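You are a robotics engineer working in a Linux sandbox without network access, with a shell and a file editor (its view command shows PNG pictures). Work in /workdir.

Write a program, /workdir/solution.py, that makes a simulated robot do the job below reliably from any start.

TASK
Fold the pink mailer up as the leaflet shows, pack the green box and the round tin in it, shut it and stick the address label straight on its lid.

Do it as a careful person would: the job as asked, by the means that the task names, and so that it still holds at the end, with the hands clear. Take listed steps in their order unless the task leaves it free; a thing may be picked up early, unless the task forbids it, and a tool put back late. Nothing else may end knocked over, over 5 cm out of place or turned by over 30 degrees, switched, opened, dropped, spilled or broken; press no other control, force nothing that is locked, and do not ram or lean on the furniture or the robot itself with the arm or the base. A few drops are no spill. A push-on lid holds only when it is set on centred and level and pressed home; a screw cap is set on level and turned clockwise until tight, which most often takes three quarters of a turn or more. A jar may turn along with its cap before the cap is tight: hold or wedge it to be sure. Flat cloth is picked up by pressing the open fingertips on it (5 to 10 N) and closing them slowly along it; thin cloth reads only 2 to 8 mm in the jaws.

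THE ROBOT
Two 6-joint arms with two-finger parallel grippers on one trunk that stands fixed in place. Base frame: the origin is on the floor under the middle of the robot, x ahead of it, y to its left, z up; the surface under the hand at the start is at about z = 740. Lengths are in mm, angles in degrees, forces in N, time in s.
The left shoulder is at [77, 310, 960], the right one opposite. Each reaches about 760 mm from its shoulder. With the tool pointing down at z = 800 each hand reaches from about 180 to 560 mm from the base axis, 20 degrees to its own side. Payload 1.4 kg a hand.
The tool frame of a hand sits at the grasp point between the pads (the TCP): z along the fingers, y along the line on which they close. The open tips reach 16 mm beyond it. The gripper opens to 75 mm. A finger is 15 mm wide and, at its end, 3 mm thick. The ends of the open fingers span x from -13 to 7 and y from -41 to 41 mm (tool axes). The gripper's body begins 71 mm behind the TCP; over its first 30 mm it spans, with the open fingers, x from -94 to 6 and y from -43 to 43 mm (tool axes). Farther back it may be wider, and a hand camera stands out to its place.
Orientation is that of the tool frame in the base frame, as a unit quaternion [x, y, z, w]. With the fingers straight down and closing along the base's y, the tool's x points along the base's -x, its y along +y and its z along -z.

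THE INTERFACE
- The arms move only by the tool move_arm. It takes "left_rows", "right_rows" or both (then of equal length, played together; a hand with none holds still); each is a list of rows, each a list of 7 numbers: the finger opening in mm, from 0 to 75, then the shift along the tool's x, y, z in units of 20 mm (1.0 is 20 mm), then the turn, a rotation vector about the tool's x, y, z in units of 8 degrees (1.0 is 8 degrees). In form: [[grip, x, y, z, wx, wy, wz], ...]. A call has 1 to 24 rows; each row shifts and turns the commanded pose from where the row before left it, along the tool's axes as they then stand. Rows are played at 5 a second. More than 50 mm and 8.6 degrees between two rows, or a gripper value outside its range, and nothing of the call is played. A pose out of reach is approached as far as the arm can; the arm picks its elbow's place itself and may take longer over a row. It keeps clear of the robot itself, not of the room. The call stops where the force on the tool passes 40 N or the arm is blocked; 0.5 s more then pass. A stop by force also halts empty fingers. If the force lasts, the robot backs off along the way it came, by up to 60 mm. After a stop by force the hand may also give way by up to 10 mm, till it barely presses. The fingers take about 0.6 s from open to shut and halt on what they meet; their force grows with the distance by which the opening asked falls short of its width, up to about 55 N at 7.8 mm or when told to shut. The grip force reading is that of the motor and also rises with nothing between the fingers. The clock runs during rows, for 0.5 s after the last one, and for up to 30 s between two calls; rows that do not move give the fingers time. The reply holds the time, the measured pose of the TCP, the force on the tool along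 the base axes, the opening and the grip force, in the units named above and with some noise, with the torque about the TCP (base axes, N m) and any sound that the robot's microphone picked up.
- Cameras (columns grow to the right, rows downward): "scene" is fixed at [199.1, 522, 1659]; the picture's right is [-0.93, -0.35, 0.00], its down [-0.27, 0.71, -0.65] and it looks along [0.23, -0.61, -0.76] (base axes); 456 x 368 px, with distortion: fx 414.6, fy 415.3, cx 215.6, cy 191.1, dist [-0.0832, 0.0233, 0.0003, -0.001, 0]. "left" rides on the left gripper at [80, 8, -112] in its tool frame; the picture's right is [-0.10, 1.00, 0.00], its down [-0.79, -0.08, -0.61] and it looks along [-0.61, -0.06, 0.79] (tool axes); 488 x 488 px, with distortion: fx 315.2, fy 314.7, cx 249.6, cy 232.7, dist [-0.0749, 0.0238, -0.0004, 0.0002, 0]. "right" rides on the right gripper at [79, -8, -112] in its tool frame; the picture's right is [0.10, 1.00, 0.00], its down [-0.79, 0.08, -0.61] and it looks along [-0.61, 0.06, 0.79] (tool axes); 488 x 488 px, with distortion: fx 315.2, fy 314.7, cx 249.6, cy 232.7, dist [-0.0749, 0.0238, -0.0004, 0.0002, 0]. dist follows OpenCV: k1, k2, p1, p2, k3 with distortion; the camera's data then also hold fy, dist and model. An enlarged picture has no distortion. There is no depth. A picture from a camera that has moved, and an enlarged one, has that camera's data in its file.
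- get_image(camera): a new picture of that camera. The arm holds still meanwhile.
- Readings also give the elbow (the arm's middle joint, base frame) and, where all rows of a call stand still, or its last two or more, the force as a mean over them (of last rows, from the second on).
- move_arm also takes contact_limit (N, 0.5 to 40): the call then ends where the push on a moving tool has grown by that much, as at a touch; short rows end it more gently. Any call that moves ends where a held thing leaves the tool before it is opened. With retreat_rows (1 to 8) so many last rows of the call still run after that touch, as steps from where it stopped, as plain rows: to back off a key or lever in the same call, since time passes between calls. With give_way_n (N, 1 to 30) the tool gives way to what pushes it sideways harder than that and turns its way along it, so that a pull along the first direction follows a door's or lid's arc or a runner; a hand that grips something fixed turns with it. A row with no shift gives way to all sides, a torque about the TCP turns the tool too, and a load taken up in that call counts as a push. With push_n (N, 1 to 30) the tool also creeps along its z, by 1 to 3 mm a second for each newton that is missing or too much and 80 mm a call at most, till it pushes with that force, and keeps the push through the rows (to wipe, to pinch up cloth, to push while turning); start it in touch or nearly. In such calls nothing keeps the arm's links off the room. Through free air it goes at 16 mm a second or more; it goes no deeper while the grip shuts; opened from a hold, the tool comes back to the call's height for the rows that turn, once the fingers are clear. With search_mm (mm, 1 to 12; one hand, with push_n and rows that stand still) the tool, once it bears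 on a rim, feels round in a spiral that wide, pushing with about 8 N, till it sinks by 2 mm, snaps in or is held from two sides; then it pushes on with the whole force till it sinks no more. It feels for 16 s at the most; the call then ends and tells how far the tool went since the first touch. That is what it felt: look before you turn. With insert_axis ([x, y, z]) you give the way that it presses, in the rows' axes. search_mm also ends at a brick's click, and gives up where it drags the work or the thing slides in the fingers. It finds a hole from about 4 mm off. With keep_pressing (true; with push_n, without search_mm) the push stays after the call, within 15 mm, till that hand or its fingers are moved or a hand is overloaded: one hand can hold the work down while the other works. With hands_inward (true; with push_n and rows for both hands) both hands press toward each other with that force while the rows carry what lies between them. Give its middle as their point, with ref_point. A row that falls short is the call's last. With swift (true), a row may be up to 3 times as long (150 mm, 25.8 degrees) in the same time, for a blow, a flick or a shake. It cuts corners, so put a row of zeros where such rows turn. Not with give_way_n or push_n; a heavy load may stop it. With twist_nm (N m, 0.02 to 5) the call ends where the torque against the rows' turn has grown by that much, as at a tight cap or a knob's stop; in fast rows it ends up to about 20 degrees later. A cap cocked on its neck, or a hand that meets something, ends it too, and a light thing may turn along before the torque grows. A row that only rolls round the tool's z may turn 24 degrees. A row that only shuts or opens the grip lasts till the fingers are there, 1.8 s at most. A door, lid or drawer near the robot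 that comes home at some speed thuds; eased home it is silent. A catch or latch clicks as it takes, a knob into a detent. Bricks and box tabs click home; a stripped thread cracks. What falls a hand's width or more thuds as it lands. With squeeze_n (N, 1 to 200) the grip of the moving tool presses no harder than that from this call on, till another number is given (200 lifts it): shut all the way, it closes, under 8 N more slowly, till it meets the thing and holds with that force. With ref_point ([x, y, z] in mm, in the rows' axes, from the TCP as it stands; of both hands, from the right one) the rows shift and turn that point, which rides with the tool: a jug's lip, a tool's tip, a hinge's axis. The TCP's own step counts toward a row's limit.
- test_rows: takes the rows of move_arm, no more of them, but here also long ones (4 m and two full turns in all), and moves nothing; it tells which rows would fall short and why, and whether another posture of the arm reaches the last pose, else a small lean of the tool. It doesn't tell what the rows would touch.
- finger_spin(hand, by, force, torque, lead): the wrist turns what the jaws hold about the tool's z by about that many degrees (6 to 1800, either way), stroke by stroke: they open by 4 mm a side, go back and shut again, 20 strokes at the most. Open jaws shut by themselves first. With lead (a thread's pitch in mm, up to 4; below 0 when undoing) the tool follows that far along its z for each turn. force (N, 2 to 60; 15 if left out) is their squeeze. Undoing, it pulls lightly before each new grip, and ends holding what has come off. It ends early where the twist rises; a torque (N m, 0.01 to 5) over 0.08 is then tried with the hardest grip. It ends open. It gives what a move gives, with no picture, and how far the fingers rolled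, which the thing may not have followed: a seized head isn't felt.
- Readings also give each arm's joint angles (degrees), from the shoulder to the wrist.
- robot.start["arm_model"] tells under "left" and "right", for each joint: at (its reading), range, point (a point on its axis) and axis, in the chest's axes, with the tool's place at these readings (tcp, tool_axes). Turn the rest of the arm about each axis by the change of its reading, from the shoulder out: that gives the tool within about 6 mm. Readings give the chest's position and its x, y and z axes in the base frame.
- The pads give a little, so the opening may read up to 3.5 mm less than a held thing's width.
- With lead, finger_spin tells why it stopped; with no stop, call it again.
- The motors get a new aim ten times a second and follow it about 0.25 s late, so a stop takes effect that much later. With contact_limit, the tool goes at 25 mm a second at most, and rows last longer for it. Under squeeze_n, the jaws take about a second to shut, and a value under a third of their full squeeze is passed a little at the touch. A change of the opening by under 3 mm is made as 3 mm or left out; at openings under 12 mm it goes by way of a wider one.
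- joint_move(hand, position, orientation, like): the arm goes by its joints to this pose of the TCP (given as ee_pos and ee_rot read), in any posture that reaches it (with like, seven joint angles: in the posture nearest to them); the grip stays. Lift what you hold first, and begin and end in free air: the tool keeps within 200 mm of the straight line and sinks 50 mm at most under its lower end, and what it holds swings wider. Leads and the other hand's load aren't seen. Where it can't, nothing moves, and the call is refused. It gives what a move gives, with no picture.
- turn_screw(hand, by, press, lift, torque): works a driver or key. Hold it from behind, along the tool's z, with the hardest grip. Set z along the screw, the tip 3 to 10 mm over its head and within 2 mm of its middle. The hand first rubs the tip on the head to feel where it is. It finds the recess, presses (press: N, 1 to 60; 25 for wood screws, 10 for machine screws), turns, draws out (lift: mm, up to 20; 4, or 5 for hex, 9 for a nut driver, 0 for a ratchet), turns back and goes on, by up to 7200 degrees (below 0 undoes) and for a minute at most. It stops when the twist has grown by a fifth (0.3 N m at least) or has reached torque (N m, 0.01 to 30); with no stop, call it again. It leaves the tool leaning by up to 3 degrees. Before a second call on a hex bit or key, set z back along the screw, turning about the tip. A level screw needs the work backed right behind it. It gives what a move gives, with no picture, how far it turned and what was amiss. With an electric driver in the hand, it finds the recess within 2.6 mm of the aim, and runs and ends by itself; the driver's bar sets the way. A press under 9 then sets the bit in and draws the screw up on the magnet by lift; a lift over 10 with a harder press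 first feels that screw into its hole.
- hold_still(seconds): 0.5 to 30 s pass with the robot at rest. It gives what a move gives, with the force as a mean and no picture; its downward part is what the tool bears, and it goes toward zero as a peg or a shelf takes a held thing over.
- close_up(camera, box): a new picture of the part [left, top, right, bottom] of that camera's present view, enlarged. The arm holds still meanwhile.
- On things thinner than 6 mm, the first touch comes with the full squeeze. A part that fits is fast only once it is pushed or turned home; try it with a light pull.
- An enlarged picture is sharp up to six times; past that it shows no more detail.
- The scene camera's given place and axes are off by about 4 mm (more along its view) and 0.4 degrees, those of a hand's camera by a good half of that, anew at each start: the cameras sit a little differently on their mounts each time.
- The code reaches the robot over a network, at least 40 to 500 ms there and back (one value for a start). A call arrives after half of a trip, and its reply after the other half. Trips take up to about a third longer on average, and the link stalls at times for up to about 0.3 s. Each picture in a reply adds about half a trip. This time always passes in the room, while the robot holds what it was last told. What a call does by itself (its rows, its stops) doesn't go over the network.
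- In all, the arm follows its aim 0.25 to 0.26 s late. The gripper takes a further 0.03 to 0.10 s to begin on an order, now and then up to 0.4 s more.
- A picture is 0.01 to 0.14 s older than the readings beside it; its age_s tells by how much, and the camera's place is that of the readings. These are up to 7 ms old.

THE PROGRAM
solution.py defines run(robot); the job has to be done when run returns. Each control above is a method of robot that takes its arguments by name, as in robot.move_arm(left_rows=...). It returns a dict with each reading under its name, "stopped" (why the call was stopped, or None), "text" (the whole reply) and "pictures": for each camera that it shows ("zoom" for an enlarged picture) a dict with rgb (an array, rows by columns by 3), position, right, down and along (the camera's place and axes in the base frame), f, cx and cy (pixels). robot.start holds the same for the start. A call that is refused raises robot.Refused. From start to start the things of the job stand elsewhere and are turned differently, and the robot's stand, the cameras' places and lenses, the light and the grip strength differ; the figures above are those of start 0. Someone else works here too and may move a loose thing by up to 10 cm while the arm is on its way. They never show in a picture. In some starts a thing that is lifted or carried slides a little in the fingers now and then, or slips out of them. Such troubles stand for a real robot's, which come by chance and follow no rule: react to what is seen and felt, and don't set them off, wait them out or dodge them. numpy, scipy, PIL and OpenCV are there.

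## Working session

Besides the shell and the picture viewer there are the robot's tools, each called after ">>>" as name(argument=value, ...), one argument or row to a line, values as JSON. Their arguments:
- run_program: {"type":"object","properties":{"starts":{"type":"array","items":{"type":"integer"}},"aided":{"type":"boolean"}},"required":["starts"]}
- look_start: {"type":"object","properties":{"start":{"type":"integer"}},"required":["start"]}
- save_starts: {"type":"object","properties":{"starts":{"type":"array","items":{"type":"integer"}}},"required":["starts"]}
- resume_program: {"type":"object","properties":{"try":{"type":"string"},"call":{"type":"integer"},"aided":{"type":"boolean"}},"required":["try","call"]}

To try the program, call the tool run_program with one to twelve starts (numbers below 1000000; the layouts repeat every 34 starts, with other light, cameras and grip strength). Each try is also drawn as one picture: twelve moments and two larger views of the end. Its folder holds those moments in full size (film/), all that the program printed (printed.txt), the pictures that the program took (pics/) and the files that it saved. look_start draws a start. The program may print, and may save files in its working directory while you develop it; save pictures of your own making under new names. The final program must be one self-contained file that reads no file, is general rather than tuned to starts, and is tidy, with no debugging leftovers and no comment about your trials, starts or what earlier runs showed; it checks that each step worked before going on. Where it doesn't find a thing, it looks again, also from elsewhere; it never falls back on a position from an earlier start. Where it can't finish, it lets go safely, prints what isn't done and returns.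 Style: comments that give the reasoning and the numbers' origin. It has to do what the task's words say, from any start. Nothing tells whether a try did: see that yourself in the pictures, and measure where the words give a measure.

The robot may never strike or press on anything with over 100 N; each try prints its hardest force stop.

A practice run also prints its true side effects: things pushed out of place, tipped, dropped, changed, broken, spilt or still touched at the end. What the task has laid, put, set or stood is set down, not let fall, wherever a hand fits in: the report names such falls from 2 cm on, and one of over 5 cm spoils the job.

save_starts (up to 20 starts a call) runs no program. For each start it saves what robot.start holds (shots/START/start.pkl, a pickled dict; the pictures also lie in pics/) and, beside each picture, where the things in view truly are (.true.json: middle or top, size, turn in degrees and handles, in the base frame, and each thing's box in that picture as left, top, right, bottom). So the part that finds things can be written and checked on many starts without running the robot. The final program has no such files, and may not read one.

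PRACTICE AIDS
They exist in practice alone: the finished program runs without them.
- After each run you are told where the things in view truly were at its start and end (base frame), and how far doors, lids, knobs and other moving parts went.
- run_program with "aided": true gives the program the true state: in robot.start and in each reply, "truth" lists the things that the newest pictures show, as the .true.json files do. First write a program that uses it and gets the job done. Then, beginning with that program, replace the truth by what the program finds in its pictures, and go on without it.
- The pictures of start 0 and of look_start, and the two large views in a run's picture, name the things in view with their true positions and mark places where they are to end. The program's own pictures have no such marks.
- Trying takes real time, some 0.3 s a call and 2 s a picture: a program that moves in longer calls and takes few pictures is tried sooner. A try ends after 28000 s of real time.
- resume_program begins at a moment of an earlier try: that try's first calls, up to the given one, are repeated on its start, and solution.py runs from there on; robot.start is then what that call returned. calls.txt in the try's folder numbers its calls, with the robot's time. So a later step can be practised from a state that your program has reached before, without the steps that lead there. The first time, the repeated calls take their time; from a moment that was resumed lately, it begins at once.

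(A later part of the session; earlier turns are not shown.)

>>> run_program(
  starts=[442,446,447,450,455,457,460,462,463,465,471,474],
  aided=false,
)

```text
start 442: the program ran to its end; ended at 739 s after 433 calls; force stops 0; side effects: none; picture: runs/122_start442/film.png
truly, at the start (base frame, mm): pink mailer middle [363.0, -50.0, 741.0], turned -71.0 degrees; green box middle [606.0, 183.0, 749.0], turned -89.0 degrees; pink mailer inside top [367.0, -48.0, 743.0], turned -71.0 degrees; round tin middle [441.0, 180.0, 748.0], turned 122.0 degrees; address label middle [565.0, -370.0, 815.0], turned -96.0 degrees; green plug middle [315.0, 511.0, 747.0], turned -12.0 degrees; green plug middle [355.0, 511.0, 747.0], turned -9.0 degrees; green lead middle [335.0, 378.0, 743.0]; blue plug middle [395.0, 501.0, 747.0], turned -174.0 degrees; pink mailer right front ear middle [321.0, -179.0, 741.0], turned to -0.0 degrees (shut 90.0, open 0.0); pink mailer front wall middle [285.0, -77.0, 741.0], turned to 0.0 degrees (shut 90.0, open 0.0); blue lead middle [415.0, 378.0, 743.0]; pink mailer right outer wall middle [401.0, -161.0, 741.0], turned to -0.0 degrees (shut 90.0, open 0.0); blue plug middle [435.0, 501.0, 747.0], turned -150.0 degrees; pink mailer right wall top middle [412.0, -191.0, 741.0], turned to 0.0 degrees (shut 90.0, open 0.0); pink mailer right inner wall middle [422.0, -221.0, 741.0], turned to 0.0 degrees (shut 90.0, open 0.0)
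truly, at the end (base frame, mm): address label middle [389.0, -29.0, 799.0], turned -99.0 degrees; pink mailer left wall top middle [406.0, 54.0, 800.0], turned to 81.6 degrees (shut 90.0, open 0.0); pink mailer right wall top middle [378.0, -114.0, 800.0], turned to 80.8 degrees (shut 90.0, open 0.0); pink mailer left lid wing middle [405.0, 46.0, 776.0], turned to 91.4 degrees (shut 90.0, open 0.0); pink mailer left outer wall middle [406.0, 58.0, 771.0], turned to 89.6 degrees (shut 90.0, open 0.0); pink mailer left inner wall middle [405.0, 51.0, 772.0], turned to 97.6 degrees (shut 90.0, open 0.0); pink mailer right outer wall middle [377.0, -117.0, 771.0], turned to 89.6 degrees (shut 90.0, open 0.0); pink mailer right inner wall middle [378.0, -110.0, 772.0], turned to 98.4 degrees (shut 90.0, open 0.0); pink mailer lid middle [392.0, -30.0, 797.0], turned to 91.4 degrees (shut 90.0, open 0.0); pink mailer back wall middle [445.0, -38.0, 771.0], turned to 91.1 degrees (shut 90.0, open 0.0); pink mailer front wall middle [338.0, -21.0, 770.0], turned to 89.3 degrees (shut 90.0, open 0.0); pink mailer tuck flap middle [341.0, -21.0, 769.0], turned to 88.1 degrees (shut 90.0, open 0.0); earth block middle [530.0, 308.0, 760.0], turned -90.0 degrees; label feeder middle [607.0, -374.0, 777.0], turned -96.0 degrees; blue lead middle [415.0, 378.0, 743.0]; green lead middle [335.0, 378.0, 743.0]
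truly, parts that move: pink mailer right front ear turns from 90 (shut) to 0 (open) degrees: -0 at the start, -24 to 154.3 on the way, 89.5 at the end; pink mailer front wall turns from 90 (shut) to 0 (open) degrees: 0 at the start, 0 to 145 on the way, 89.3 at the end; pink mailer right outer wall turns from 90 (shut) to 0 (open) degrees: -0 at the start, -0.5 to 90.8 on the way, 89.6 at the end; pink mailer right wall top turns from 90 (shut) to 0 (open) degrees: 0 at the start, 0 to 98 on the way, 80.8 at the end; pink mailer right inner wall turns from 90 (shut) to 0 (open) degrees: 0 at the start, -1.9 to 109.5 on the way, 98.4 at the end; pink mailer left inner wall turns from 90 (shut) to 0 (open) degrees: 0 at the start, -2.2 to 111.1 on the way, 97.6 at the end; pink mailer left wall top turns from 90 (shut) to 0 (open) degrees: 0 at the start, -0.4 to 98.8 on the way, 81.6 at the end; pink mailer left outer wall turns from 90 (shut) to 0 (open) degrees: -0 at the start, -5.2 to 90.6 on the way, 89.6 at the end
141 s, raising the back wall: done, back at 80 degrees, lid at 1 degrees
202 s, raising the front wall: done, front at 86 degrees
254 s, folding the left ears in: done, left back ear at 96 degrees, left front ear at 89 degrees
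312 s, folding the right ears in: done, right back ear at 95 degrees, right front ear at 91 degrees
342 s, bending the right flap: done, right outer at 42 degrees, right top at 26 degrees, right inner at 0 degrees
407 s, rolling the right wall: done, right outer at 90 degrees, right top at 82 degrees, right inner at 97 degrees
452 s, bending the left flap: done, left outer at 41 degrees, left top at 26 degrees, left inner at 0 degrees
477 s, rolling the left wall: done, left outer at 90 degrees, left top at 82 degrees, left inner at 97 degrees
522 s, packing the green box: done
542 s, packing the tin: done
588 s, folding the right wing in: done, right wing at 87 degrees
623 s, folding the left wing in: done, left wing at 92 degrees
638 s, bending the tuck flap: done, lid at 3 degrees, tuck at 41 degrees
669 s, shutting the lid: done, lid at 105 degrees, tuck at 81 degrees
705 s, laying the label on: done
738 s, pressing the label down: done
The mailer is packed and shut. Its label lies 0 degrees off straight.

start 446: the program ran to its end; ended at 812 s after 454 calls; force stops 1, the hardest at 40 N; side effects: none; picture: runs/122_start446/film.png
truly, at the start (base frame, mm): pink mailer middle [359.0, -36.0, 741.0], turned -99.0 degrees; green box middle [570.0, 185.0, 749.0], turned -32.0 degrees; pink mailer inside top [363.0, -37.0, 743.0], turned -99.0 degrees; round tin middle [362.0, 266.0, 748.0], turned 51.0 degrees; address label middle [499.0, -314.0, 815.0], turned -103.0 degrees; pink mailer right outer wall middle [341.0, -152.0, 741.0], turned to -0.0 degrees (shut 90.0, open 0.0); pink mailer right front ear middle [262.0, -131.0, 741.0], turned to -0.0 degrees (shut 90.0, open 0.0); pink mailer right wall top middle [336.0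, -184.0, 741.0], turned to 0.0 degrees (shut 90.0, open 0.0); pink mailer right inner wall middle [332.0, -216.0, 741.0], turned to 0.0 degrees (shut 90.0, open 0.0); pink mailer front wall middle [277.0, -24.0, 741.0], turned to 0.0 degrees (shut 90.0, open 0.0); pink mailer right back ear middle [423.0, -156.0, 741.0], turned to 0.0 degrees (shut 90.0, open 0.0); pink mailer back wall middle [441.0, -48.0, 741.0], turned to -0.0 degrees (shut 90.0, open 0.0); pink mailer left front ear middle [294.0, 84.0, 741.0], turned to -0.0 degrees (shut 90.0, open 0.0); pink mailer left inner wall middle [386.0, 144.0, 741.0], turned to 0.0 degrees (shut 90.0, open 0.0); pink mailer left wall top middle [381.0, 112.0, 741.0], turned to 0.0 degrees (shut 90.0, open 0.0); pink mailer right lid wing middle [507.0, -158.0, 741.0], turned to 0.0 degrees (shut 90.0, open 0.0)
truly, at the end (base frame, mm): address label middle [389.0, -32.0, 799.0], turned -99.0 degrees; pink mailer left wall top middle [404.0, 52.0, 800.0], turned to 82.1 degrees (shut 90.0, open 0.0); pink mailer right wall top middle [378.0, -116.0, 800.0], turned to 82.6 degrees (shut 90.0, open 0.0); pink mailer left lid wing middle [404.0, 44.0, 776.0], turned to 89.8 degrees (shut 90.0, open 0.0); pink mailer left outer wall middle [405.0, 56.0, 771.0], turned to 89.6 degrees (shut 90.0, open 0.0); pink mailer left inner wall middle [404.0, 49.0, 772.0], turned to 97.1 degrees (shut 90.0, open 0.0); pink mailer right outer wall middle [378.0, -119.0, 771.0], turned to 89.6 degrees (shut 90.0, open 0.0); pink mailer right inner wall middle [379.0, -112.0, 772.0], turned to 96.6 degrees (shut 90.0, open 0.0); pink mailer lid middle [392.0, -32.0, 797.0], turned to 91.5 degrees (shut 90.0, open 0.0); pink mailer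 front wall middle [338.0, -23.0, 770.0], turned to 89.4 degrees (shut 90.0, open 0.0); pink mailer tuck flap middle [341.0, -24.0, 769.0], turned to 88.1 degrees (shut 90.0, open 0.0); pink mailer back wall middle [444.0, -40.0, 771.0], turned to 91.1 degrees (shut 90.0, open 0.0); label feeder middle [541.0, -323.0, 777.0], turned -103.0 degrees; earth block middle [480.0, 358.0, 760.0], turned -90.0 degrees; blue lead middle [365.0, 428.0, 743.0]; green lead middle [285.0, 428.0, 743.0]
truly, parts that move: pink mailer right outer wall turns from 90 (shut) to 0 (open) degrees: -0 at the start, -2.8 to 90.7 on the way, 89.6 at the end; pink mailer right front ear turns from 90 (shut) to 0 (open) degrees: -0 at the start, -25.3 to 152.4 on the way, 89.5 at the end; pink mailer right wall top turns from 90 (shut) to 0 (open) degrees: 0 at the start, -0.5 to 97.6 on the way, 82.6 at the end; pink mailer right inner wall turns from 90 (shut) to 0 (open) degrees: 0 at the start, -2 to 109.2 on the way, 96.6 at the end; pink mailer front wall turns from 90 (shut) to 0 (open) degrees: 0 at the start, 0 to 145.4 on the way, 89.4 at the end; pink mailer right back ear turns from 90 (shut) to 0 (open) degrees: 0 at the start, -8.5 to 158.2 on the way, 89.5 at the end; pink mailer back wall turns from 90 (shut) to 0 (open) degrees: -0 at the start, -0 to 91.3 on the way, 91.1 at the end; pink mailer left front ear turns from 90 (shut) to 0 (open) degrees: -0 at the start, -25.3 to 159 on the way, 89.5 at the end
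150 s, raising the back wall: done, back at 76 degrees, lid at 1 degrees
214 s, raising the front wall: not yet, front at 60 degrees
279 s, raising the front wall: done, front at 85 degrees
336 s, folding the left ears in: done, left back ear at 97 degrees, left front ear at 94 degrees
396 s, folding the right ears in: done, right back ear at 94 degrees, right front ear at 90 degrees
428 s, bending the right flap: done, right outer at 42 degrees, right top at 27 degrees, right inner at 0 degrees
472 s, rolling the right wall: done, right outer at 90 degrees, right top at 82 degrees, right inner at 97 degrees
523 s, bending the left flap: done, left outer at 41 degrees, left top at 25 degrees, left inner at 0 degrees
553 s, rolling the left wall: done, left outer at 90 degrees, left top at 82 degrees, left inner at 97 degrees
582 s, packing the green box: done
607 s, packing the tin: done
655 s, folding the right wing in: done, right wing at 87 degrees
692 s, folding the left wing in: done, left wing at 89 degrees
710 s, bending the tuck flap: done, lid at 3 degrees, tuck at 39 degrees
741 s, shutting the lid: done, lid at 108 degrees, tuck at 81 degrees
778 s, laying the label on: done
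812 s, pressing the label down: done
The mailer is packed and shut. Its label lies 0 degrees off straight.

start 447: the program ran to its end; ended at 794 s after 452 calls; force stops 0; side effects: none; picture: runs/122_start447/film.png
truly, at the start (base frame, mm): pink mailer middle [338.0, -79.0, 741.0], turned -88.0 degrees; green box middle [502.0, 187.0, 749.0], turned -137.0 degrees; pink mailer inside top [342.0, -79.0, 743.0], turned -88.0 degrees; round tin middle [325.0, 218.0, 748.0], turned -100.0 degrees; address label middle [443.0, -295.0, 815.0], turned -103.0 degrees; green lead middle [235.0, 428.0, 743.0]; blue lead middle [315.0, 428.0, 743.0]; blue plug middle [295.0, 551.0, 747.0], turned -174.0 degrees; green plug middle [255.0, 561.0, 747.0], turned -9.0 degrees; pink mailer front wall middle [255.0, -82.0, 741.0], turned to 0.0 degrees (shut 90.0, open 0.0); green plug middle [215.0, 561.0, 747.0], turned -12.0 degrees; blue plug middle [335.0, 551.0, 747.0], turned -150.0 degrees; stylus stand middle [430.0, 460.0, 797.0], turned -90.0 degrees; pink mailer right front ear middle [260.0, -191.0, 741.0], turned to -0.0 degrees (shut 90.0, open 0.0); earth block middle [430.0, 358.0, 760.0], turned -90.0 degrees; pink mailer right outer wall middle [342.0, -197.0, 741.0], turned to -0.0 degrees (shut 90.0, open 0.0)
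truly, at the end (base frame, mm): address label middle [369.0, -43.0, 799.0], turned -107.0 degrees; pink mailer left wall top middle [392.0, 41.0, 800.0], turned to 80.9 degrees (shut 90.0, open 0.0); pink mailer left lid wing middle [391.0, 33.0, 776.0], turned to 90.4 degrees (shut 90.0, open 0.0); pink mailer left outer wall middle [393.0, 44.0, 771.0], turned to 89.6 degrees (shut 90.0, open 0.0); pink mailer left inner wall middle [391.0, 37.0, 772.0], turned to 98.3 degrees (shut 90.0, open 0.0); pink mailer lid middle [368.0, -41.0, 797.0], turned to 91.5 degrees (shut 90.0, open 0.0); pink mailer front wall middle [315.0, -24.0, 770.0], turned to 89.4 degrees (shut 90.0, open 0.0); pink mailer tuck flap middle [318.0, -25.0, 769.0], turned to 88.1 degrees (shut 90.0, open 0.0); pink mailer back wall middle [418.0, -56.0, 771.0], turned to 91.0 degrees (shut 90.0, open 0.0); label feeder middle [485.0, -305.0, 777.0], turned -103.0 degrees; yellow bead middle [354.0, -710.0, 749.0], turned 90.0 degrees; pink mailer right wall top middle [342.0, -122.0, 800.0], turned to 81.1 degrees (shut 90.0, open 0.0); teal bead middle [400.0, -710.0, 751.0], turned 90.0 degrees; pink mailer right inner wall middle [343.0, -118.0, 772.0], turned to 98.1 degrees (shut 90.0, open 0.0); pink mailer right outer wall middle [341.0, -125.0, 771.0], turned to 89.6 degrees (shut 90.0, open 0.0); purple bead middle [446.0, -710.0, 751.0], turned 90.0 degrees
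truly, parts that move: pink mailer front wall turns from 90 (shut) to 0 (open) degrees: 0 at the start, 0 to 142.6 on the way, 89.4 at the end; pink mailer right front ear turns from 90 (shut) to 0 (open) degrees: -0 at the start, -17.4 to 154.8 on the way, 89.5 at the end; pink mailer right outer wall turns from 90 (shut) to 0 (open) degrees: -0 at the start, -2.2 to 91.7 on the way, 89.6 at the end; pink mailer right wall top turns from 90 (shut) to 0 (open) degrees: 0 at the start, -0.4 to 96.3 on the way, 81.1 at the end; pink mailer right inner wall turns from 90 (shut) to 0 (open) degrees: 0 at the start, -2.2 to 110.1 on the way, 98.1 at the end; pink mailer right back ear turns from 90 (shut) to 0 (open) degrees: 0 at the start, -6.7 to 157.3 on the way, 89.5 at the end; pink mailer left inner wall turns from 90 (shut) to 0 (open) degrees: 0 at the start, -2.2 to 101.6 on the way, 98.3 at the end; pink mailer left wall top turns from 90 (shut) to 0 (open) degrees: 0 at the start, 0 to 98.8 on the way, 80.9 at the end
181 s, raising the back wall: done, back at 75 degrees, lid at 2 degrees
243 s, raising the front wall: done, front at 85 degrees
303 s, folding the left ears in: done, left back ear at 96 degrees, left front ear at 91 degrees
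364 s, folding the right ears in: done, right back ear at 93 degrees, right front ear at 90 degrees
397 s, bending the right flap: done, right outer at 42 degrees, right top at 25 degrees, right inner at 0 degrees
439 s, rolling the right wall: done, right outer at 90 degrees, right top at 82 degrees, right inner at 97 degrees
484 s, bending the left flap: done, left outer at 42 degrees, left top at 26 degrees, left inner at 0 degrees
513 s, rolling the left wall: done, left outer at 90 degrees, left top at 82 degrees, left inner at 97 degrees
544 s, packing the green box: done
568 s, packing the tin: done
617 s, folding the right wing in: done, right wing at 88 degrees
653 s, folding the left wing in: done, left wing at 91 degrees
670 s, bending the tuck flap: done, lid at 4 degrees, tuck at 41 degrees
701 s, shutting the lid: done, lid at 109 degrees, tuck at 81 degrees
738 s, laying the label on: not yet
laying the label on: the label is nowhere to be seen
759 s, laying the label on: done
794 s, pressing the label down: done
The mailer is packed and shut. Its label lies 0 degrees off straight.

start 450: the program ran to its end; ended at 1092 s after 505 calls; force stops 1, the hardest at 40 N; side effects: none; picture: runs/122_start450/film.png
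truly, at the start (base frame, mm): pink mailer middle [341.0, 7.0, 741.0], turned -85.0 degrees; green box middle [580.0, 238.0, 749.0], turned 89.0 degrees; pink mailer inside top [345.0, 7.0, 743.0], turned -85.0 degrees; round tin middle [431.0, 259.0, 748.0], turned 10.0 degrees; address label middle [522.0, -184.0, 815.0], turned -100.0 degrees; pink mailer right outer wall middle [352.0, -110.0, 741.0], turned to -0.0 degrees (shut 90.0, open 0.0); pink mailer right front ear middle [270.0, -108.0, 741.0], turned to -0.0 degrees (shut 90.0, open 0.0); pink mailer right wall top middle [355.0, -142.0, 741.0], turned to 0.0 degrees (shut 90.0, open 0.0); pink mailer right inner wall middle [357.0, -174.0, 741.0], turned to 0.0 degrees (shut 90.0, open 0.0); pink mailer front wall middle [259.0, 0.0, 741.0], turned to 0.0 degrees (shut 90.0, open 0.0); pink mailer right back ear middle [432.0, -94.0, 741.0], turned to 0.0 degrees (shut 90.0, open 0.0); pink mailer left inner wall middle [325.0, 188.0, 741.0], turned to 0.0 degrees (shut 90.0, open 0.0); pink mailer back wall middle [424.0, 14.0, 741.0], turned to -0.0 degrees (shut 90.0, open 0.0); pink mailer left wall top middle [328.0, 156.0, 741.0], turned to 0.0 degrees (shut 90.0, open 0.0); pink mailer left outer wall middle [331.0, 124.0, 741.0], turned to -0.0 degrees (shut 90.0, open 0.0); pink mailer left back ear middle [413.0, 122.0, 741.0], turned to 0.0 degrees (shut 90.0, open 0.0)
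truly, at the end (base frame, mm): address label middle [390.0, -15.0, 799.0], turned -88.0 degrees; pink mailer left wall top middle [389.0, 71.0, 800.0], turned to 83.1 degrees (shut 90.0, open 0.0); pink mailer right wall top middle [395.0, -99.0, 800.0], turned to 82.3 degrees (shut 90.0, open 0.0); pink mailer left lid wing middle [390.0, 64.0, 776.0], turned to 89.0 degrees (shut 90.0, open 0.0); pink mailer right outer wall middle [395.0, -102.0, 771.0], turned to 89.6 degrees (shut 90.0, open 0.0); pink mailer left outer wall middle [389.0, 75.0, 771.0], turned to 89.6 degrees (shut 90.0, open 0.0); pink mailer left inner wall middle [389.0, 68.0, 772.0], turned to 96.2 degrees (shut 90.0, open 0.0); pink mailer right inner wall middle [395.0, -95.0, 772.0], turned to 96.9 degrees (shut 90.0, open 0.0); pink mailer lid middle [392.0, -14.0, 797.0], turned to 91.4 degrees (shut 90.0, open 0.0); pink mailer front wall middle [338.0, -16.0, 770.0], turned to 89.3 degrees (shut 90.0, open 0.0); pink mailer tuck flap middle [341.0, -16.0, 769.0], turned to 88.2 degrees (shut 90.0, open 0.0); pink mailer back wall middle [445.0, -12.0, 771.0], turned to 91.1 degrees (shut 90.0, open 0.0); label feeder middle [564.0, -191.0, 777.0], turned -100.0 degrees; yellow bead middle [404.0, -610.0, 749.0], turned 90.0 degrees; teal bead middle [450.0, -610.0, 751.0], turned 90.0 degrees; purple bead middle [496.0, -610.0, 751.0], turned 90.0 degrees
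truly, parts that move: pink mailer right outer wall turns from 90 (shut) to 0 (open) degrees: -0 at the start, -3.9 to 90.6 on the way, 89.6 at the end; pink mailer right front ear turns from 90 (shut) to 0 (open) degrees: -0 at the start, -27.1 to 156 on the way, 89.5 at the end; pink mailer right wall top turns from 90 (shut) to 0 (open) degrees: 0 at the start, -0.4 to 98.6 on the way, 82.3 at the end; pink mailer right inner wall turns from 90 (shut) to 0 (open) degrees: 0 at the start, -2.1 to 108.7 on the way, 96.9 at the end; pink mailer front wall turns from 90 (shut) to 0 (open) degrees: 0 at the start, 0 to 146 on the way, 89.3 at the end; pink mailer right back ear turns from 90 (shut) to 0 (open) degrees: 0 at the start, -8.7 to 161.7 on the way, 89.5 at the end; pink mailer left inner wall turns from 90 (shut) to 0 (open) degrees: 0 at the start, -2.1 to 108.9 on the way, 96.2 at the end; pink mailer back wall turns from 90 (shut) to 0 (open) degrees: -0 at the start, -0 to 91.3 on the way, 91.1 at the end
187 s, raising the back wall: done, back at 74 degrees, lid at 2 degrees
raising the front wall: stopped in row 3 (left hand): the force on the tool passed its limit at 40 N (the readings are from after the stop); the commanded pose is now the measured one
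233 s, raising the front wall: not yet, front at 5 degrees
306 s, raising the front wall: done, front at 86 degrees
375 s, folding the left ears in: done, left back ear at 94 degrees, left front ear at 93 degrees
448 s, folding the right ears in: done, right back ear at 96 degrees, right front ear at 92 degrees
488 s, bending the right flap: done, right outer at 43 degrees, right top at 24 degrees, right inner at 0 degrees
539 s, rolling the right wall: done, right outer at 90 degrees, right top at 82 degrees, right inner at 97 degrees
600 s, bending the left flap: done, left outer at 43 degrees, left top at 24 degrees, left inner at 0 degrees
632 s, rolling the left wall: done, left outer at 90 degrees, left top at 82 degrees, left inner at 97 degrees
691 s, packing the green box: done
723 s, packing the tin: done
782 s, folding the right wing in: done, right wing at 90 degrees
827 s, folding the left wing in: done, left wing at 89 degrees
847 s, bending the tuck flap: done, lid at 4 degrees, tuck at 39 degrees
890 s, shutting the lid: not yet, lid at 14 degrees, tuck at 117 degrees
949 s, shutting the lid: not yet, lid at 19 degrees, tuck at 98 degrees
1010 s, shutting the lid: done, lid at 109 degrees, tuck at 80 degrees
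1054 s, laying the label on: done
1091 s, pressing the label down: done
The mailer is packed and shut. Its label lies 0 degrees off straight.

start 455: the program ran to its end; ended at 923 s after 459 calls; force stops 0; side effects: none; picture: runs/122_start455/film.png
truly, at the start (base frame, mm): pink mailer middle [387.0, -132.0, 741.0], turned -92.0 degrees; green box middle [576.0, 78.0, 749.0], turned -14.0 degrees; pink mailer inside top [391.0, -132.0, 743.0], turned -92.0 degrees; round tin middle [566.0, 206.0, 748.0], turned -36.0 degrees; address label middle [519.0, -357.0, 815.0], turned -72.0 degrees; green lead middle [285.0, 378.0, 743.0]; green plug middle [265.0, 511.0, 747.0], turned -12.0 degrees; green plug middle [305.0, 511.0, 747.0], turned -9.0 degrees; blue plug middle [345.0, 501.0, 747.0], turned -174.0 degrees; blue lead middle [365.0, 378.0, 743.0]; blue plug middle [385.0, 501.0, 747.0], turned -150.0 degrees; pink mailer right front ear middle [301.0, -237.0, 741.0], turned to -0.0 degrees (shut 90.0, open 0.0); pink mailer right outer wall middle [383.0, -249.0, 741.0], turned to -0.0 degrees (shut 90.0, open 0.0); pink mailer right wall top middle [381.0, -281.0, 741.0], turned to 0.0 degrees (shut 90.0, open 0.0); stylus stand middle [480.0, 410.0, 797.0], turned -90.0 degrees; pink mailer right inner wall middle [380.0, -313.0, 741.0], turned to 0.0 degrees (shut 90.0, open 0.0)
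truly, at the end (base frame, mm): address label middle [398.0, -47.0, 799.0], turned -90.0 degrees; pink mailer left wall top middle [400.0, 34.0, 800.0], turned to 82.0 degrees (shut 90.0, open 0.0); pink mailer right wall top middle [398.0, -136.0, 800.0], turned to 82.4 degrees (shut 90.0, open 0.0); pink mailer left lid wing middle [401.0, 26.0, 776.0], turned to 89.7 degrees (shut 90.0, open 0.0); pink mailer left outer wall middle [400.0, 37.0, 771.0], turned to 89.6 degrees (shut 90.0, open 0.0); pink mailer left inner wall middle [400.0, 30.0, 772.0], turned to 97.2 degrees (shut 90.0, open 0.0); pink mailer right outer wall middle [398.0, -140.0, 771.0], turned to 89.6 degrees (shut 90.0, open 0.0); pink mailer right inner wall middle [398.0, -132.0, 772.0], turned to 96.8 degrees (shut 90.0, open 0.0); pink mailer lid middle [400.0, -51.0, 797.0], turned to 91.4 degrees (shut 90.0, open 0.0); label feeder middle [560.0, -344.0, 777.0], turned -72.0 degrees; pink mailer front wall middle [345.0, -50.0, 770.0], turned to 89.3 degrees (shut 90.0, open 0.0); pink mailer tuck flap middle [348.0, -50.0, 769.0], turned to 88.1 degrees (shut 90.0, open 0.0); pink mailer back wall middle [453.0, -52.0, 771.0], turned to 91.1 degrees (shut 90.0, open 0.0); earth block middle [480.0, 308.0, 760.0], turned -90.0 degrees; blue lead middle [365.0, 378.0, 743.0]; green lead middle [285.0, 378.0, 743.0]
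truly, parts that move: pink mailer right front ear turns from 90 (shut) to 0 (open) degrees: -0 at the start, -27.9 to 156.5 on the way, 89.5 at the end; pink mailer right outer wall turns from 90 (shut) to 0 (open) degrees: -0 at the start, -1.1 to 90.7 on the way, 89.6 at the end; pink mailer right wall top turns from 90 (shut) to 0 (open) degrees: 0 at the start, -0.1 to 98.4 on the way, 82.4 at the end; pink mailer right inner wall turns from 90 (shut) to 0 (open) degrees: 0 at the start, -2 to 109.9 on the way, 96.8 at the end; pink mailer front wall turns from 90 (shut) to 0 (open) degrees: 0 at the start, 0 to 147 on the way, 89.3 at the end; pink mailer right back ear turns from 90 (shut) to 0 (open) degrees: 0 at the start, -9.2 to 164.9 on the way, 89.5 at the end; pink mailer back wall turns from 90 (shut) to 0 (open) degrees: -0 at the start, -0 to 91.3 on the way, 91.1 at the end; pink mailer left inner wall turns from 90 (shut) to 0 (open) degrees: 0 at the start, -2.3 to 111.4 on the way, 97.2 at the end
raising the back wall: the blank's edge slips out of the jaws
179 s, raising the back wall: not yet, back at -1 degrees, lid at 1 degrees
264 s, raising the back wall: done, back at 73 degrees, lid at 1 degrees
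337 s, raising the front wall: done, front at 87 degrees
396 s, folding the left ears in: done, left back ear at 94 degrees, left front ear at 90 degrees
463 s, folding the right ears in: done, right back ear at 98 degrees, right front ear at 91 degrees
500 s, bending the right flap: done, right outer at 43 degrees, right top at 24 degrees, right inner at 0 degrees
548 s, rolling the right wall: done, right outer at 90 degrees, right top at 82 degrees, right inner at 97 degrees
606 s, bending the left flap: done, left outer at 42 degrees, left top at 25 degrees, left inner at 0 degrees
635 s, rolling the left wall: done, left outer at 90 degrees, left top at 82 degrees, left inner at 97 degrees
668 s, packing the green box: done
714 s, packing the tin: done
751 s, folding the right wing in: done, right wing at 88 degrees
792 s, folding the left wing in: done, left wing at 90 degrees
810 s, bending the tuck flap: done, lid at 3 degrees, tuck at 41 degrees
845 s, shutting the lid: done, lid at 108 degrees, tuck at 81 degrees
886 s, laying the label on: done
923 s, pressing the label down: done
The mailer is packed and shut. Its label lies 0 degrees off straight.

start 457: the program ran to its end; ended at 913 s after 479 calls; force stops 0; side effects: none; picture: runs/122_start457/film.png
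truly, at the start (base frame, mm): pink mailer middle [292.0, 85.0, 741.0], turned -99.0 degrees; green box middle [476.0, 333.0, 749.0], turned 50.0 degrees; pink mailer inside top [296.0, 84.0, 743.0], turned -99.0 degrees; round tin middle [327.0, 390.0, 748.0], turned 110.0 degrees; address label middle [400.0, -173.0, 815.0], turned -104.0 degrees; pink mailer right outer wall middle [274.0, -31.0, 741.0], turned to -0.0 degrees (shut 90.0, open 0.0); pink mailer right wall top middle [268.0, -63.0, 741.0], turned to 0.0 degrees (shut 90.0, open 0.0); pink mailer right inner wall middle [263.0, -95.0, 741.0], turned to 0.0 degrees (shut 90.0, open 0.0); pink mailer right front ear middle [194.0, -10.0, 741.0], turned to -0.0 degrees (shut 90.0, open 0.0); pink mailer right back ear middle [356.0, -35.0, 741.0], turned to 0.0 degrees (shut 90.0, open 0.0); pink mailer front wall middle [210.0, 98.0, 741.0], turned to 0.0 degrees (shut 90.0, open 0.0); pink mailer back wall middle [374.0, 72.0, 741.0], turned to -0.0 degrees (shut 90.0, open 0.0); pink mailer right lid wing middle [440.0, -38.0, 741.0], turned to 0.0 degrees (shut 90.0, open 0.0); pink mailer left inner wall middle [321.0, 264.0, 741.0], turned to 0.0 degrees (shut 90.0, open 0.0); pink mailer left wall top middle [316.0, 233.0, 741.0], turned to 0.0 degrees (shut 90.0, open 0.0); label feeder middle [441.0, -183.0, 777.0], turned -104.0 degrees
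truly, at the end (base frame, mm): address label middle [351.0, 57.0, 799.0], turned -100.0 degrees; pink mailer left wall top middle [368.0, 141.0, 800.0], turned to 81.4 degrees (shut 90.0, open 0.0); pink mailer right wall top middle [338.0, -26.0, 800.0], turned to 83.6 degrees (shut 90.0, open 0.0); label feeder middle [441.0, -183.0, 777.0], turned -104.0 degrees; pink mailer left lid wing middle [368.0, 133.0, 776.0], turned to 89.5 degrees (shut 90.0, open 0.0); pink mailer left outer wall middle [369.0, 144.0, 771.0], turned to 89.6 degrees (shut 90.0, open 0.0); pink mailer right outer wall middle [337.0, -30.0, 771.0], turned to 89.6 degrees (shut 90.0, open 0.0); pink mailer left inner wall middle [367.0, 137.0, 772.0], turned to 97.8 degrees (shut 90.0, open 0.0); pink mailer right inner wall middle [338.0, -23.0, 772.0], turned to 95.6 degrees (shut 90.0, open 0.0); pink mailer lid middle [353.0, 57.0, 797.0], turned to 91.5 degrees (shut 90.0, open 0.0); pink mailer front wall middle [299.0, 67.0, 770.0], turned to 89.4 degrees (shut 90.0, open 0.0); pink mailer tuck flap middle [302.0, 67.0, 769.0], turned to 88.1 degrees (shut 90.0, open 0.0); pink mailer back wall middle [405.0, 48.0, 771.0], turned to 91.1 degrees (shut 90.0, open 0.0); mailer leaflet middle [667.0, 121.0, 873.0], turned -86.0 degrees; earth block middle [380.0, 508.0, 760.0], turned -90.0 degrees; yellow bead middle [304.0, -560.0, 749.0], turned 90.0 degrees
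truly, parts that move: pink mailer right outer wall turns from 90 (shut) to 0 (open) degrees: -0 at the start, -0 to 90.7 on the way, 89.6 at the end; pink mailer right wall top turns from 90 (shut) to 0 (open) degrees: 0 at the start, 0 to 98.6 on the way, 83.6 at the end; pink mailer right inner wall turns from 90 (shut) to 0 (open) degrees: 0 at the start, -4.5 to 108.1 on the way, 95.6 at the end; pink mailer right front ear turns from 90 (shut) to 0 (open) degrees: -0 at the start, -23.6 to 153.5 on the way, 89.5 at the end; pink mailer right back ear turns from 90 (shut) to 0 (open) degrees: 0 at the start, -1 to 156.7 on the way, 89.5 at the end; pink mailer front wall turns from 90 (shut) to 0 (open) degrees: 0 at the start, 0 to 144.8 on the way, 89.4 at the end; pink mailer back wall turns from 90 (shut) to 0 (open) degrees: -0 at the start, -0 to 91.3 on the way, 91.1 at the end; pink mailer right lid wing turns from 90 (shut) to 0 (open) degrees: 0 at the start, -0.6 to 153.5 on the way, 89.1 at the end
173 s, raising the back wall: done, back at 76 degrees, lid at 0 degrees
240 s, raising the front wall: done, front at 85 degrees
304 s, folding the left ears in: done, left back ear at 97 degrees, left front ear at 90 degrees
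368 s, folding the right ears in: done, right back ear at 93 degrees, right front ear at 90 degrees
453 s, bending the right flap: done, right outer at 42 degrees, right top at 26 degrees, right inner at 0 degrees
493 s, rolling the right wall: not yet, right outer at 50 degrees, right top at 58 degrees, right inner at 42 degrees
549 s, rolling the right wall: done, right outer at 90 degrees, right top at 82 degrees, right inner at 97 degrees
603 s, bending the left flap: done, left outer at 39 degrees, left top at 32 degrees, left inner at 0 degrees
630 s, rolling the left wall: done, left outer at 90 degrees, left top at 82 degrees, left inner at 97 degrees
662 s, packing the green box: done
690 s, packing the tin: done
744 s, folding the right wing in: done, right wing at 88 degrees
784 s, folding the left wing in: done, left wing at 89 degrees
802 s, bending the tuck flap: done, lid at 2 degrees, tuck at 41 degrees
839 s, shutting the lid: done, lid at 109 degrees, tuck at 81 degrees
878 s, laying the label on: done
913 s, pressing the label down: done
The mailer is packed and shut. Its label lies 0 degrees off straight.

start 460: the program ran to its end; ended at 802 s after 462 calls; force stops 0; side effects: none; picture: runs/122_start460/film.png
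truly, at the start (base frame, mm): pink mailer middle [361.0, 5.0, 741.0], turned -100.0 degrees; green box middle [558.0, 310.0, 749.0], turned 7.0 degrees; pink mailer inside top [365.0, 4.0, 743.0], turned -100.0 degrees; round tin middle [490.0, 207.0, 748.0], turned 76.0 degrees; address label middle [533.0, -210.0, 815.0], turned -103.0 degrees; pink mailer right front ear middle [261.0, -87.0, 741.0], turned to -0.0 degrees (shut 90.0, open 0.0); pink mailer front wall middle [280.0, 20.0, 741.0], turned to 0.0 degrees (shut 90.0, open 0.0); pink mailer right outer wall middle [340.0, -110.0, 741.0], turned to -0.0 degrees (shut 90.0, open 0.0); pink mailer right wall top middle [334.0, -142.0, 741.0], turned to 0.0 degrees (shut 90.0, open 0.0); pink mailer right inner wall middle [328.0, -174.0, 741.0], turned to 0.0 degrees (shut 90.0, open 0.0); pink mailer right back ear middle [422.0, -117.0, 741.0], turned to 0.0 degrees (shut 90.0, open 0.0); pink mailer left front ear middle [301.0, 127.0, 741.0], turned to -0.0 degrees (shut 90.0, open 0.0); pink mailer back wall middle [443.0, -10.0, 741.0], turned to -0.0 degrees (shut 90.0, open 0.0); pink mailer left wall top middle [389.0, 152.0, 741.0], turned to 0.0 degrees (shut 90.0, open 0.0); pink mailer left outer wall middle [383.0, 121.0, 741.0], turned to -0.0 degrees (shut 90.0, open 0.0); pink mailer left inner wall middle [394.0, 184.0, 741.0], turned to 0.0 degrees (shut 90.0, open 0.0)
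truly, at the end (base frame, mm): address label middle [366.0, 28.0, 799.0], turned -104.0 degrees; pink mailer left wall top middle [389.0, 111.0, 800.0], turned to 82.2 degrees (shut 90.0, open 0.0); pink mailer right wall top middle [348.0, -55.0, 800.0], turned to 82.0 degrees (shut 90.0, open 0.0); pink mailer left lid wing middle [388.0, 103.0, 776.0], turned to 90.2 degrees (shut 90.0, open 0.0); pink mailer left outer wall middle [390.0, 114.0, 771.0], turned to 89.6 degrees (shut 90.0, open 0.0); pink mailer left inner wall middle [388.0, 107.0, 772.0], turned to 97.1 degrees (shut 90.0, open 0.0); pink mailer right outer wall middle [348.0, -58.0, 771.0], turned to 89.6 degrees (shut 90.0, open 0.0); pink mailer right inner wall middle [349.0, -51.0, 772.0], turned to 97.2 degrees (shut 90.0, open 0.0); pink mailer lid middle [369.0, 28.0, 797.0], turned to 91.5 degrees (shut 90.0, open 0.0); pink mailer front wall middle [316.0, 41.0, 770.0], turned to 89.4 degrees (shut 90.0, open 0.0); pink mailer tuck flap middle [319.0, 40.0, 769.0], turned to 88.1 degrees (shut 90.0, open 0.0); pink mailer back wall middle [421.0, 15.0, 771.0], turned to 91.0 degrees (shut 90.0, open 0.0); label feeder middle [575.0, -220.0, 777.0], turned -103.0 degrees; earth block middle [530.0, 458.0, 760.0], turned -90.0 degrees; blue lead middle [415.0, 528.0, 743.0]; green lead middle [335.0, 528.0, 743.0]
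truly, parts that move: pink mailer right front ear turns from 90 (shut) to 0 (open) degrees: -0 at the start, -23 to 155.7 on the way, 89.5 at the end; pink mailer front wall turns from 90 (shut) to 0 (open) degrees: 0 at the start, 0 to 144.6 on the way, 89.4 at the end; pink mailer right outer wall turns from 90 (shut) to 0 (open) degrees: -0 at the start, -3.8 to 91.1 on the way, 89.6 at the end; pink mailer right wall top turns from 90 (shut) to 0 (open) degrees: 0 at the start, -0.5 to 97.8 on the way, 82 at the end; pink mailer right inner wall turns from 90 (shut) to 0 (open) degrees: 0 at the start, -5 to 111.1 on the way, 97.2 at the end; pink mailer right back ear turns from 90 (shut) to 0 (open) degrees: 0 at the start, -9.1 to 159.1 on the way, 89.5 at the end; pink mailer left front ear turns from 90 (shut) to 0 (open) degrees: -0 at the start, -23 to 154 on the way, 89.5 at the end; pink mailer back wall turns from 90 (shut) to 0 (open) degrees: -0 at the start, -0 to 91.3 on the way, 91 at the end
143 s, raising the back wall: done, back at 77 degrees, lid at 1 degrees
205 s, raising the front wall: done, front at 85 degrees
262 s, folding the left ears in: done, left back ear at 94 degrees, left front ear at 91 degrees
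320 s, folding the right ears in: done, right back ear at 94 degrees, right front ear at 91 degrees
352 s, bending the right flap: done, right outer at 42 degrees, right top at 24 degrees, right inner at 0 degrees
423 s, rolling the right wall: not yet, right outer at 87 degrees, right top at 93 degrees, right inner at 75 degrees
475 s, rolling the right wall: done, right outer at 90 degrees, right top at 82 degrees, right inner at 97 degrees
520 s, bending the left flap: done, left outer at 42 degrees, left top at 24 degrees, left inner at 0 degrees
549 s, rolling the left wall: done, left outer at 90 degrees, left top at 82 degrees, left inner at 97 degrees
577 s, packing the green box: done
600 s, packing the tin: done
647 s, folding the right wing in: done, right wing at 88 degrees
681 s, folding the left wing in: done, left wing at 90 degrees
698 s, bending the tuck flap: done, lid at 2 degrees, tuck at 42 degrees
731 s, shutting the lid: done, lid at 107 degrees, tuck at 89 degrees
768 s, laying the label on: done
801 s, pressing the label down: done
The mailer is packed and shut. Its label lies 0 degrees off straight.

start 462: the program ran to its end; ended at 960 s after 453 calls; force stops 1, the hardest at 40 N; side effects: none; picture: runs/122_start462/film.png
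truly, at the start (base frame, mm): pink mailer middle [311.0, -7.0, 741.0], turned -107.0 degrees; green box middle [494.0, 173.0, 749.0], turned 19.0 degrees; pink mailer inside top [315.0, -9.0, 743.0], turned -107.0 degrees; round tin middle [612.0, 70.0, 748.0], turned 148.0 degrees; address label middle [498.0, -279.0, 815.0], turned -113.0 degrees; pink mailer right wall top middle [268.0, -151.0, 741.0], turned to 0.0 degrees (shut 90.0, open 0.0); pink mailer right inner wall middle [259.0, -181.0, 741.0], turned to 0.0 degrees (shut 90.0, open 0.0); pink mailer right outer wall middle [277.0, -120.0, 741.0], turned to -0.0 degrees (shut 90.0, open 0.0); pink mailer right back ear middle [358.0, -135.0, 741.0], turned to 0.0 degrees (shut 90.0, open 0.0); pink mailer left wall top middle [354.0, 136.0, 741.0], turned to 0.0 degrees (shut 90.0, open 0.0); pink mailer left outer wall middle [345.0, 105.0, 741.0], turned to -0.0 degrees (shut 90.0, open 0.0); pink mailer left front ear middle [264.0, 120.0, 741.0], turned to -0.0 degrees (shut 90.0, open 0.0); pink mailer left inner wall middle [363.0, 167.0, 741.0], turned to 0.0 degrees (shut 90.0, open 0.0); pink mailer right front ear middle [202.0, -88.0, 741.0], turned to -0.0 degrees (shut 90.0, open 0.0); pink mailer left back ear middle [420.0, 73.0, 741.0], turned to 0.0 degrees (shut 90.0, open 0.0); pink mailer right lid wing middle [441.0, -149.0, 741.0], turned to 0.0 degrees (shut 90.0, open 0.0)
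truly, at the end (base frame, mm): address label middle [367.0, -36.0, 799.0], turned -99.0 degrees; pink mailer left wall top middle [386.0, 50.0, 800.0], turned to 81.7 degrees (shut 90.0, open 0.0); pink mailer right wall top middle [360.0, -118.0, 800.0], turned to 81.0 degrees (shut 90.0, open 0.0); pink mailer left lid wing middle [386.0, 42.0, 776.0], turned to 89.8 degrees (shut 90.0, open 0.0); pink mailer right outer wall middle [359.0, -122.0, 771.0], turned to 89.6 degrees (shut 90.0, open 0.0); pink mailer left outer wall middle [387.0, 53.0, 771.0], turned to 89.6 degrees (shut 90.0, open 0.0); pink mailer left inner wall middle [385.0, 46.0, 772.0], turned to 97.5 degrees (shut 90.0, open 0.0); pink mailer right inner wall middle [360.0, -115.0, 772.0], turned to 98.2 degrees (shut 90.0, open 0.0); pink mailer lid middle [373.0, -34.0, 797.0], turned to 91.5 degrees (shut 90.0, open 0.0); pink mailer front wall middle [319.0, -26.0, 770.0], turned to 89.4 degrees (shut 90.0, open 0.0); pink mailer tuck flap middle [322.0, -26.0, 769.0], turned to 88.1 degrees (shut 90.0, open 0.0); pink mailer back wall middle [426.0, -43.0, 771.0], turned to 91.1 degrees (shut 90.0, open 0.0); label feeder middle [537.0, -296.0, 777.0], turned -113.0 degrees; earth block middle [480.0, 358.0, 760.0], turned -90.0 degrees; blue lead middle [365.0, 428.0, 743.0]; green lead middle [285.0, 428.0, 743.0]
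truly, parts that move: pink mailer right wall top turns from 90 (shut) to 0 (open) degrees: 0 at the start, -0.4 to 96.9 on the way, 81 at the end; pink mailer right inner wall turns from 90 (shut) to 0 (open) degrees: 0 at the start, -2.9 to 109.6 on the way, 98.2 at the end; pink mailer right outer wall turns from 90 (shut) to 0 (open) degrees: -0 at the start, -0.6 to 91.5 on the way, 89.6 at the end; pink mailer right back ear turns from 90 (shut) to 0 (open) degrees: 0 at the start, -7.4 to 159.7 on the way, 89.5 at the end; pink mailer left wall top turns from 90 (shut) to 0 (open) degrees: 0 at the start, -0.5 to 98.7 on the way, 81.7 at the end; pink mailer left outer wall turns from 90 (shut) to 0 (open) degrees: -0 at the start, -0.4 to 90.5 on the way, 89.6 at the end; pink mailer left front ear turns from 90 (shut) to 0 (open) degrees: -0 at the start, -18.9 to 152.1 on the way, 89.5 at the end; pink mailer left inner wall turns from 90 (shut) to 0 (open) degrees: 0 at the start, -2.2 to 109.5 on the way, 97.5 at the end
200 s, raising the back wall: done, back at 77 degrees, lid at 1 degrees
275 s, raising the front wall: done, front at 84 degrees
344 s, folding the left ears in: done, left back ear at 97 degrees, left front ear at 90 degrees
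414 s, folding the right ears in: done, right back ear at 94 degrees, right front ear at 92 degrees
448 s, bending the right flap: done, right outer at 43 degrees, right top at 24 degrees, right inner at 0 degrees
499 s, rolling the right wall: done, right outer at 90 degrees, right top at 82 degrees, right inner at 97 degrees
559 s, bending the left flap: done, left outer at 43 degrees, left top at 24 degrees, left inner at 0 degrees
599 s, rolling the left wall: done, left outer at 90 degrees, left top at 82 degrees, left inner at 97 degrees
635 s, packing the green box: done
689 s, packing the tin: done
746 s, folding the right wing in: not yet, right wing at 33 degrees
774 s, folding the right wing in: done, right wing at 92 degrees
817 s, folding the left wing in: done, left wing at 91 degrees
836 s, bending the tuck flap: done, lid at 3 degrees, tuck at 40 degrees
878 s, shutting the lid: done, lid at 108 degrees, tuck at 80 degrees
922 s, laying the label on: done
959 s, pressing the label down: done
The mailer is packed and shut. Its label lies 0 degrees off straight.

start 463: the program ran to its end; ended at 899 s after 453 calls; force stops 0; side effects: none; picture: runs/122_start463/film.png
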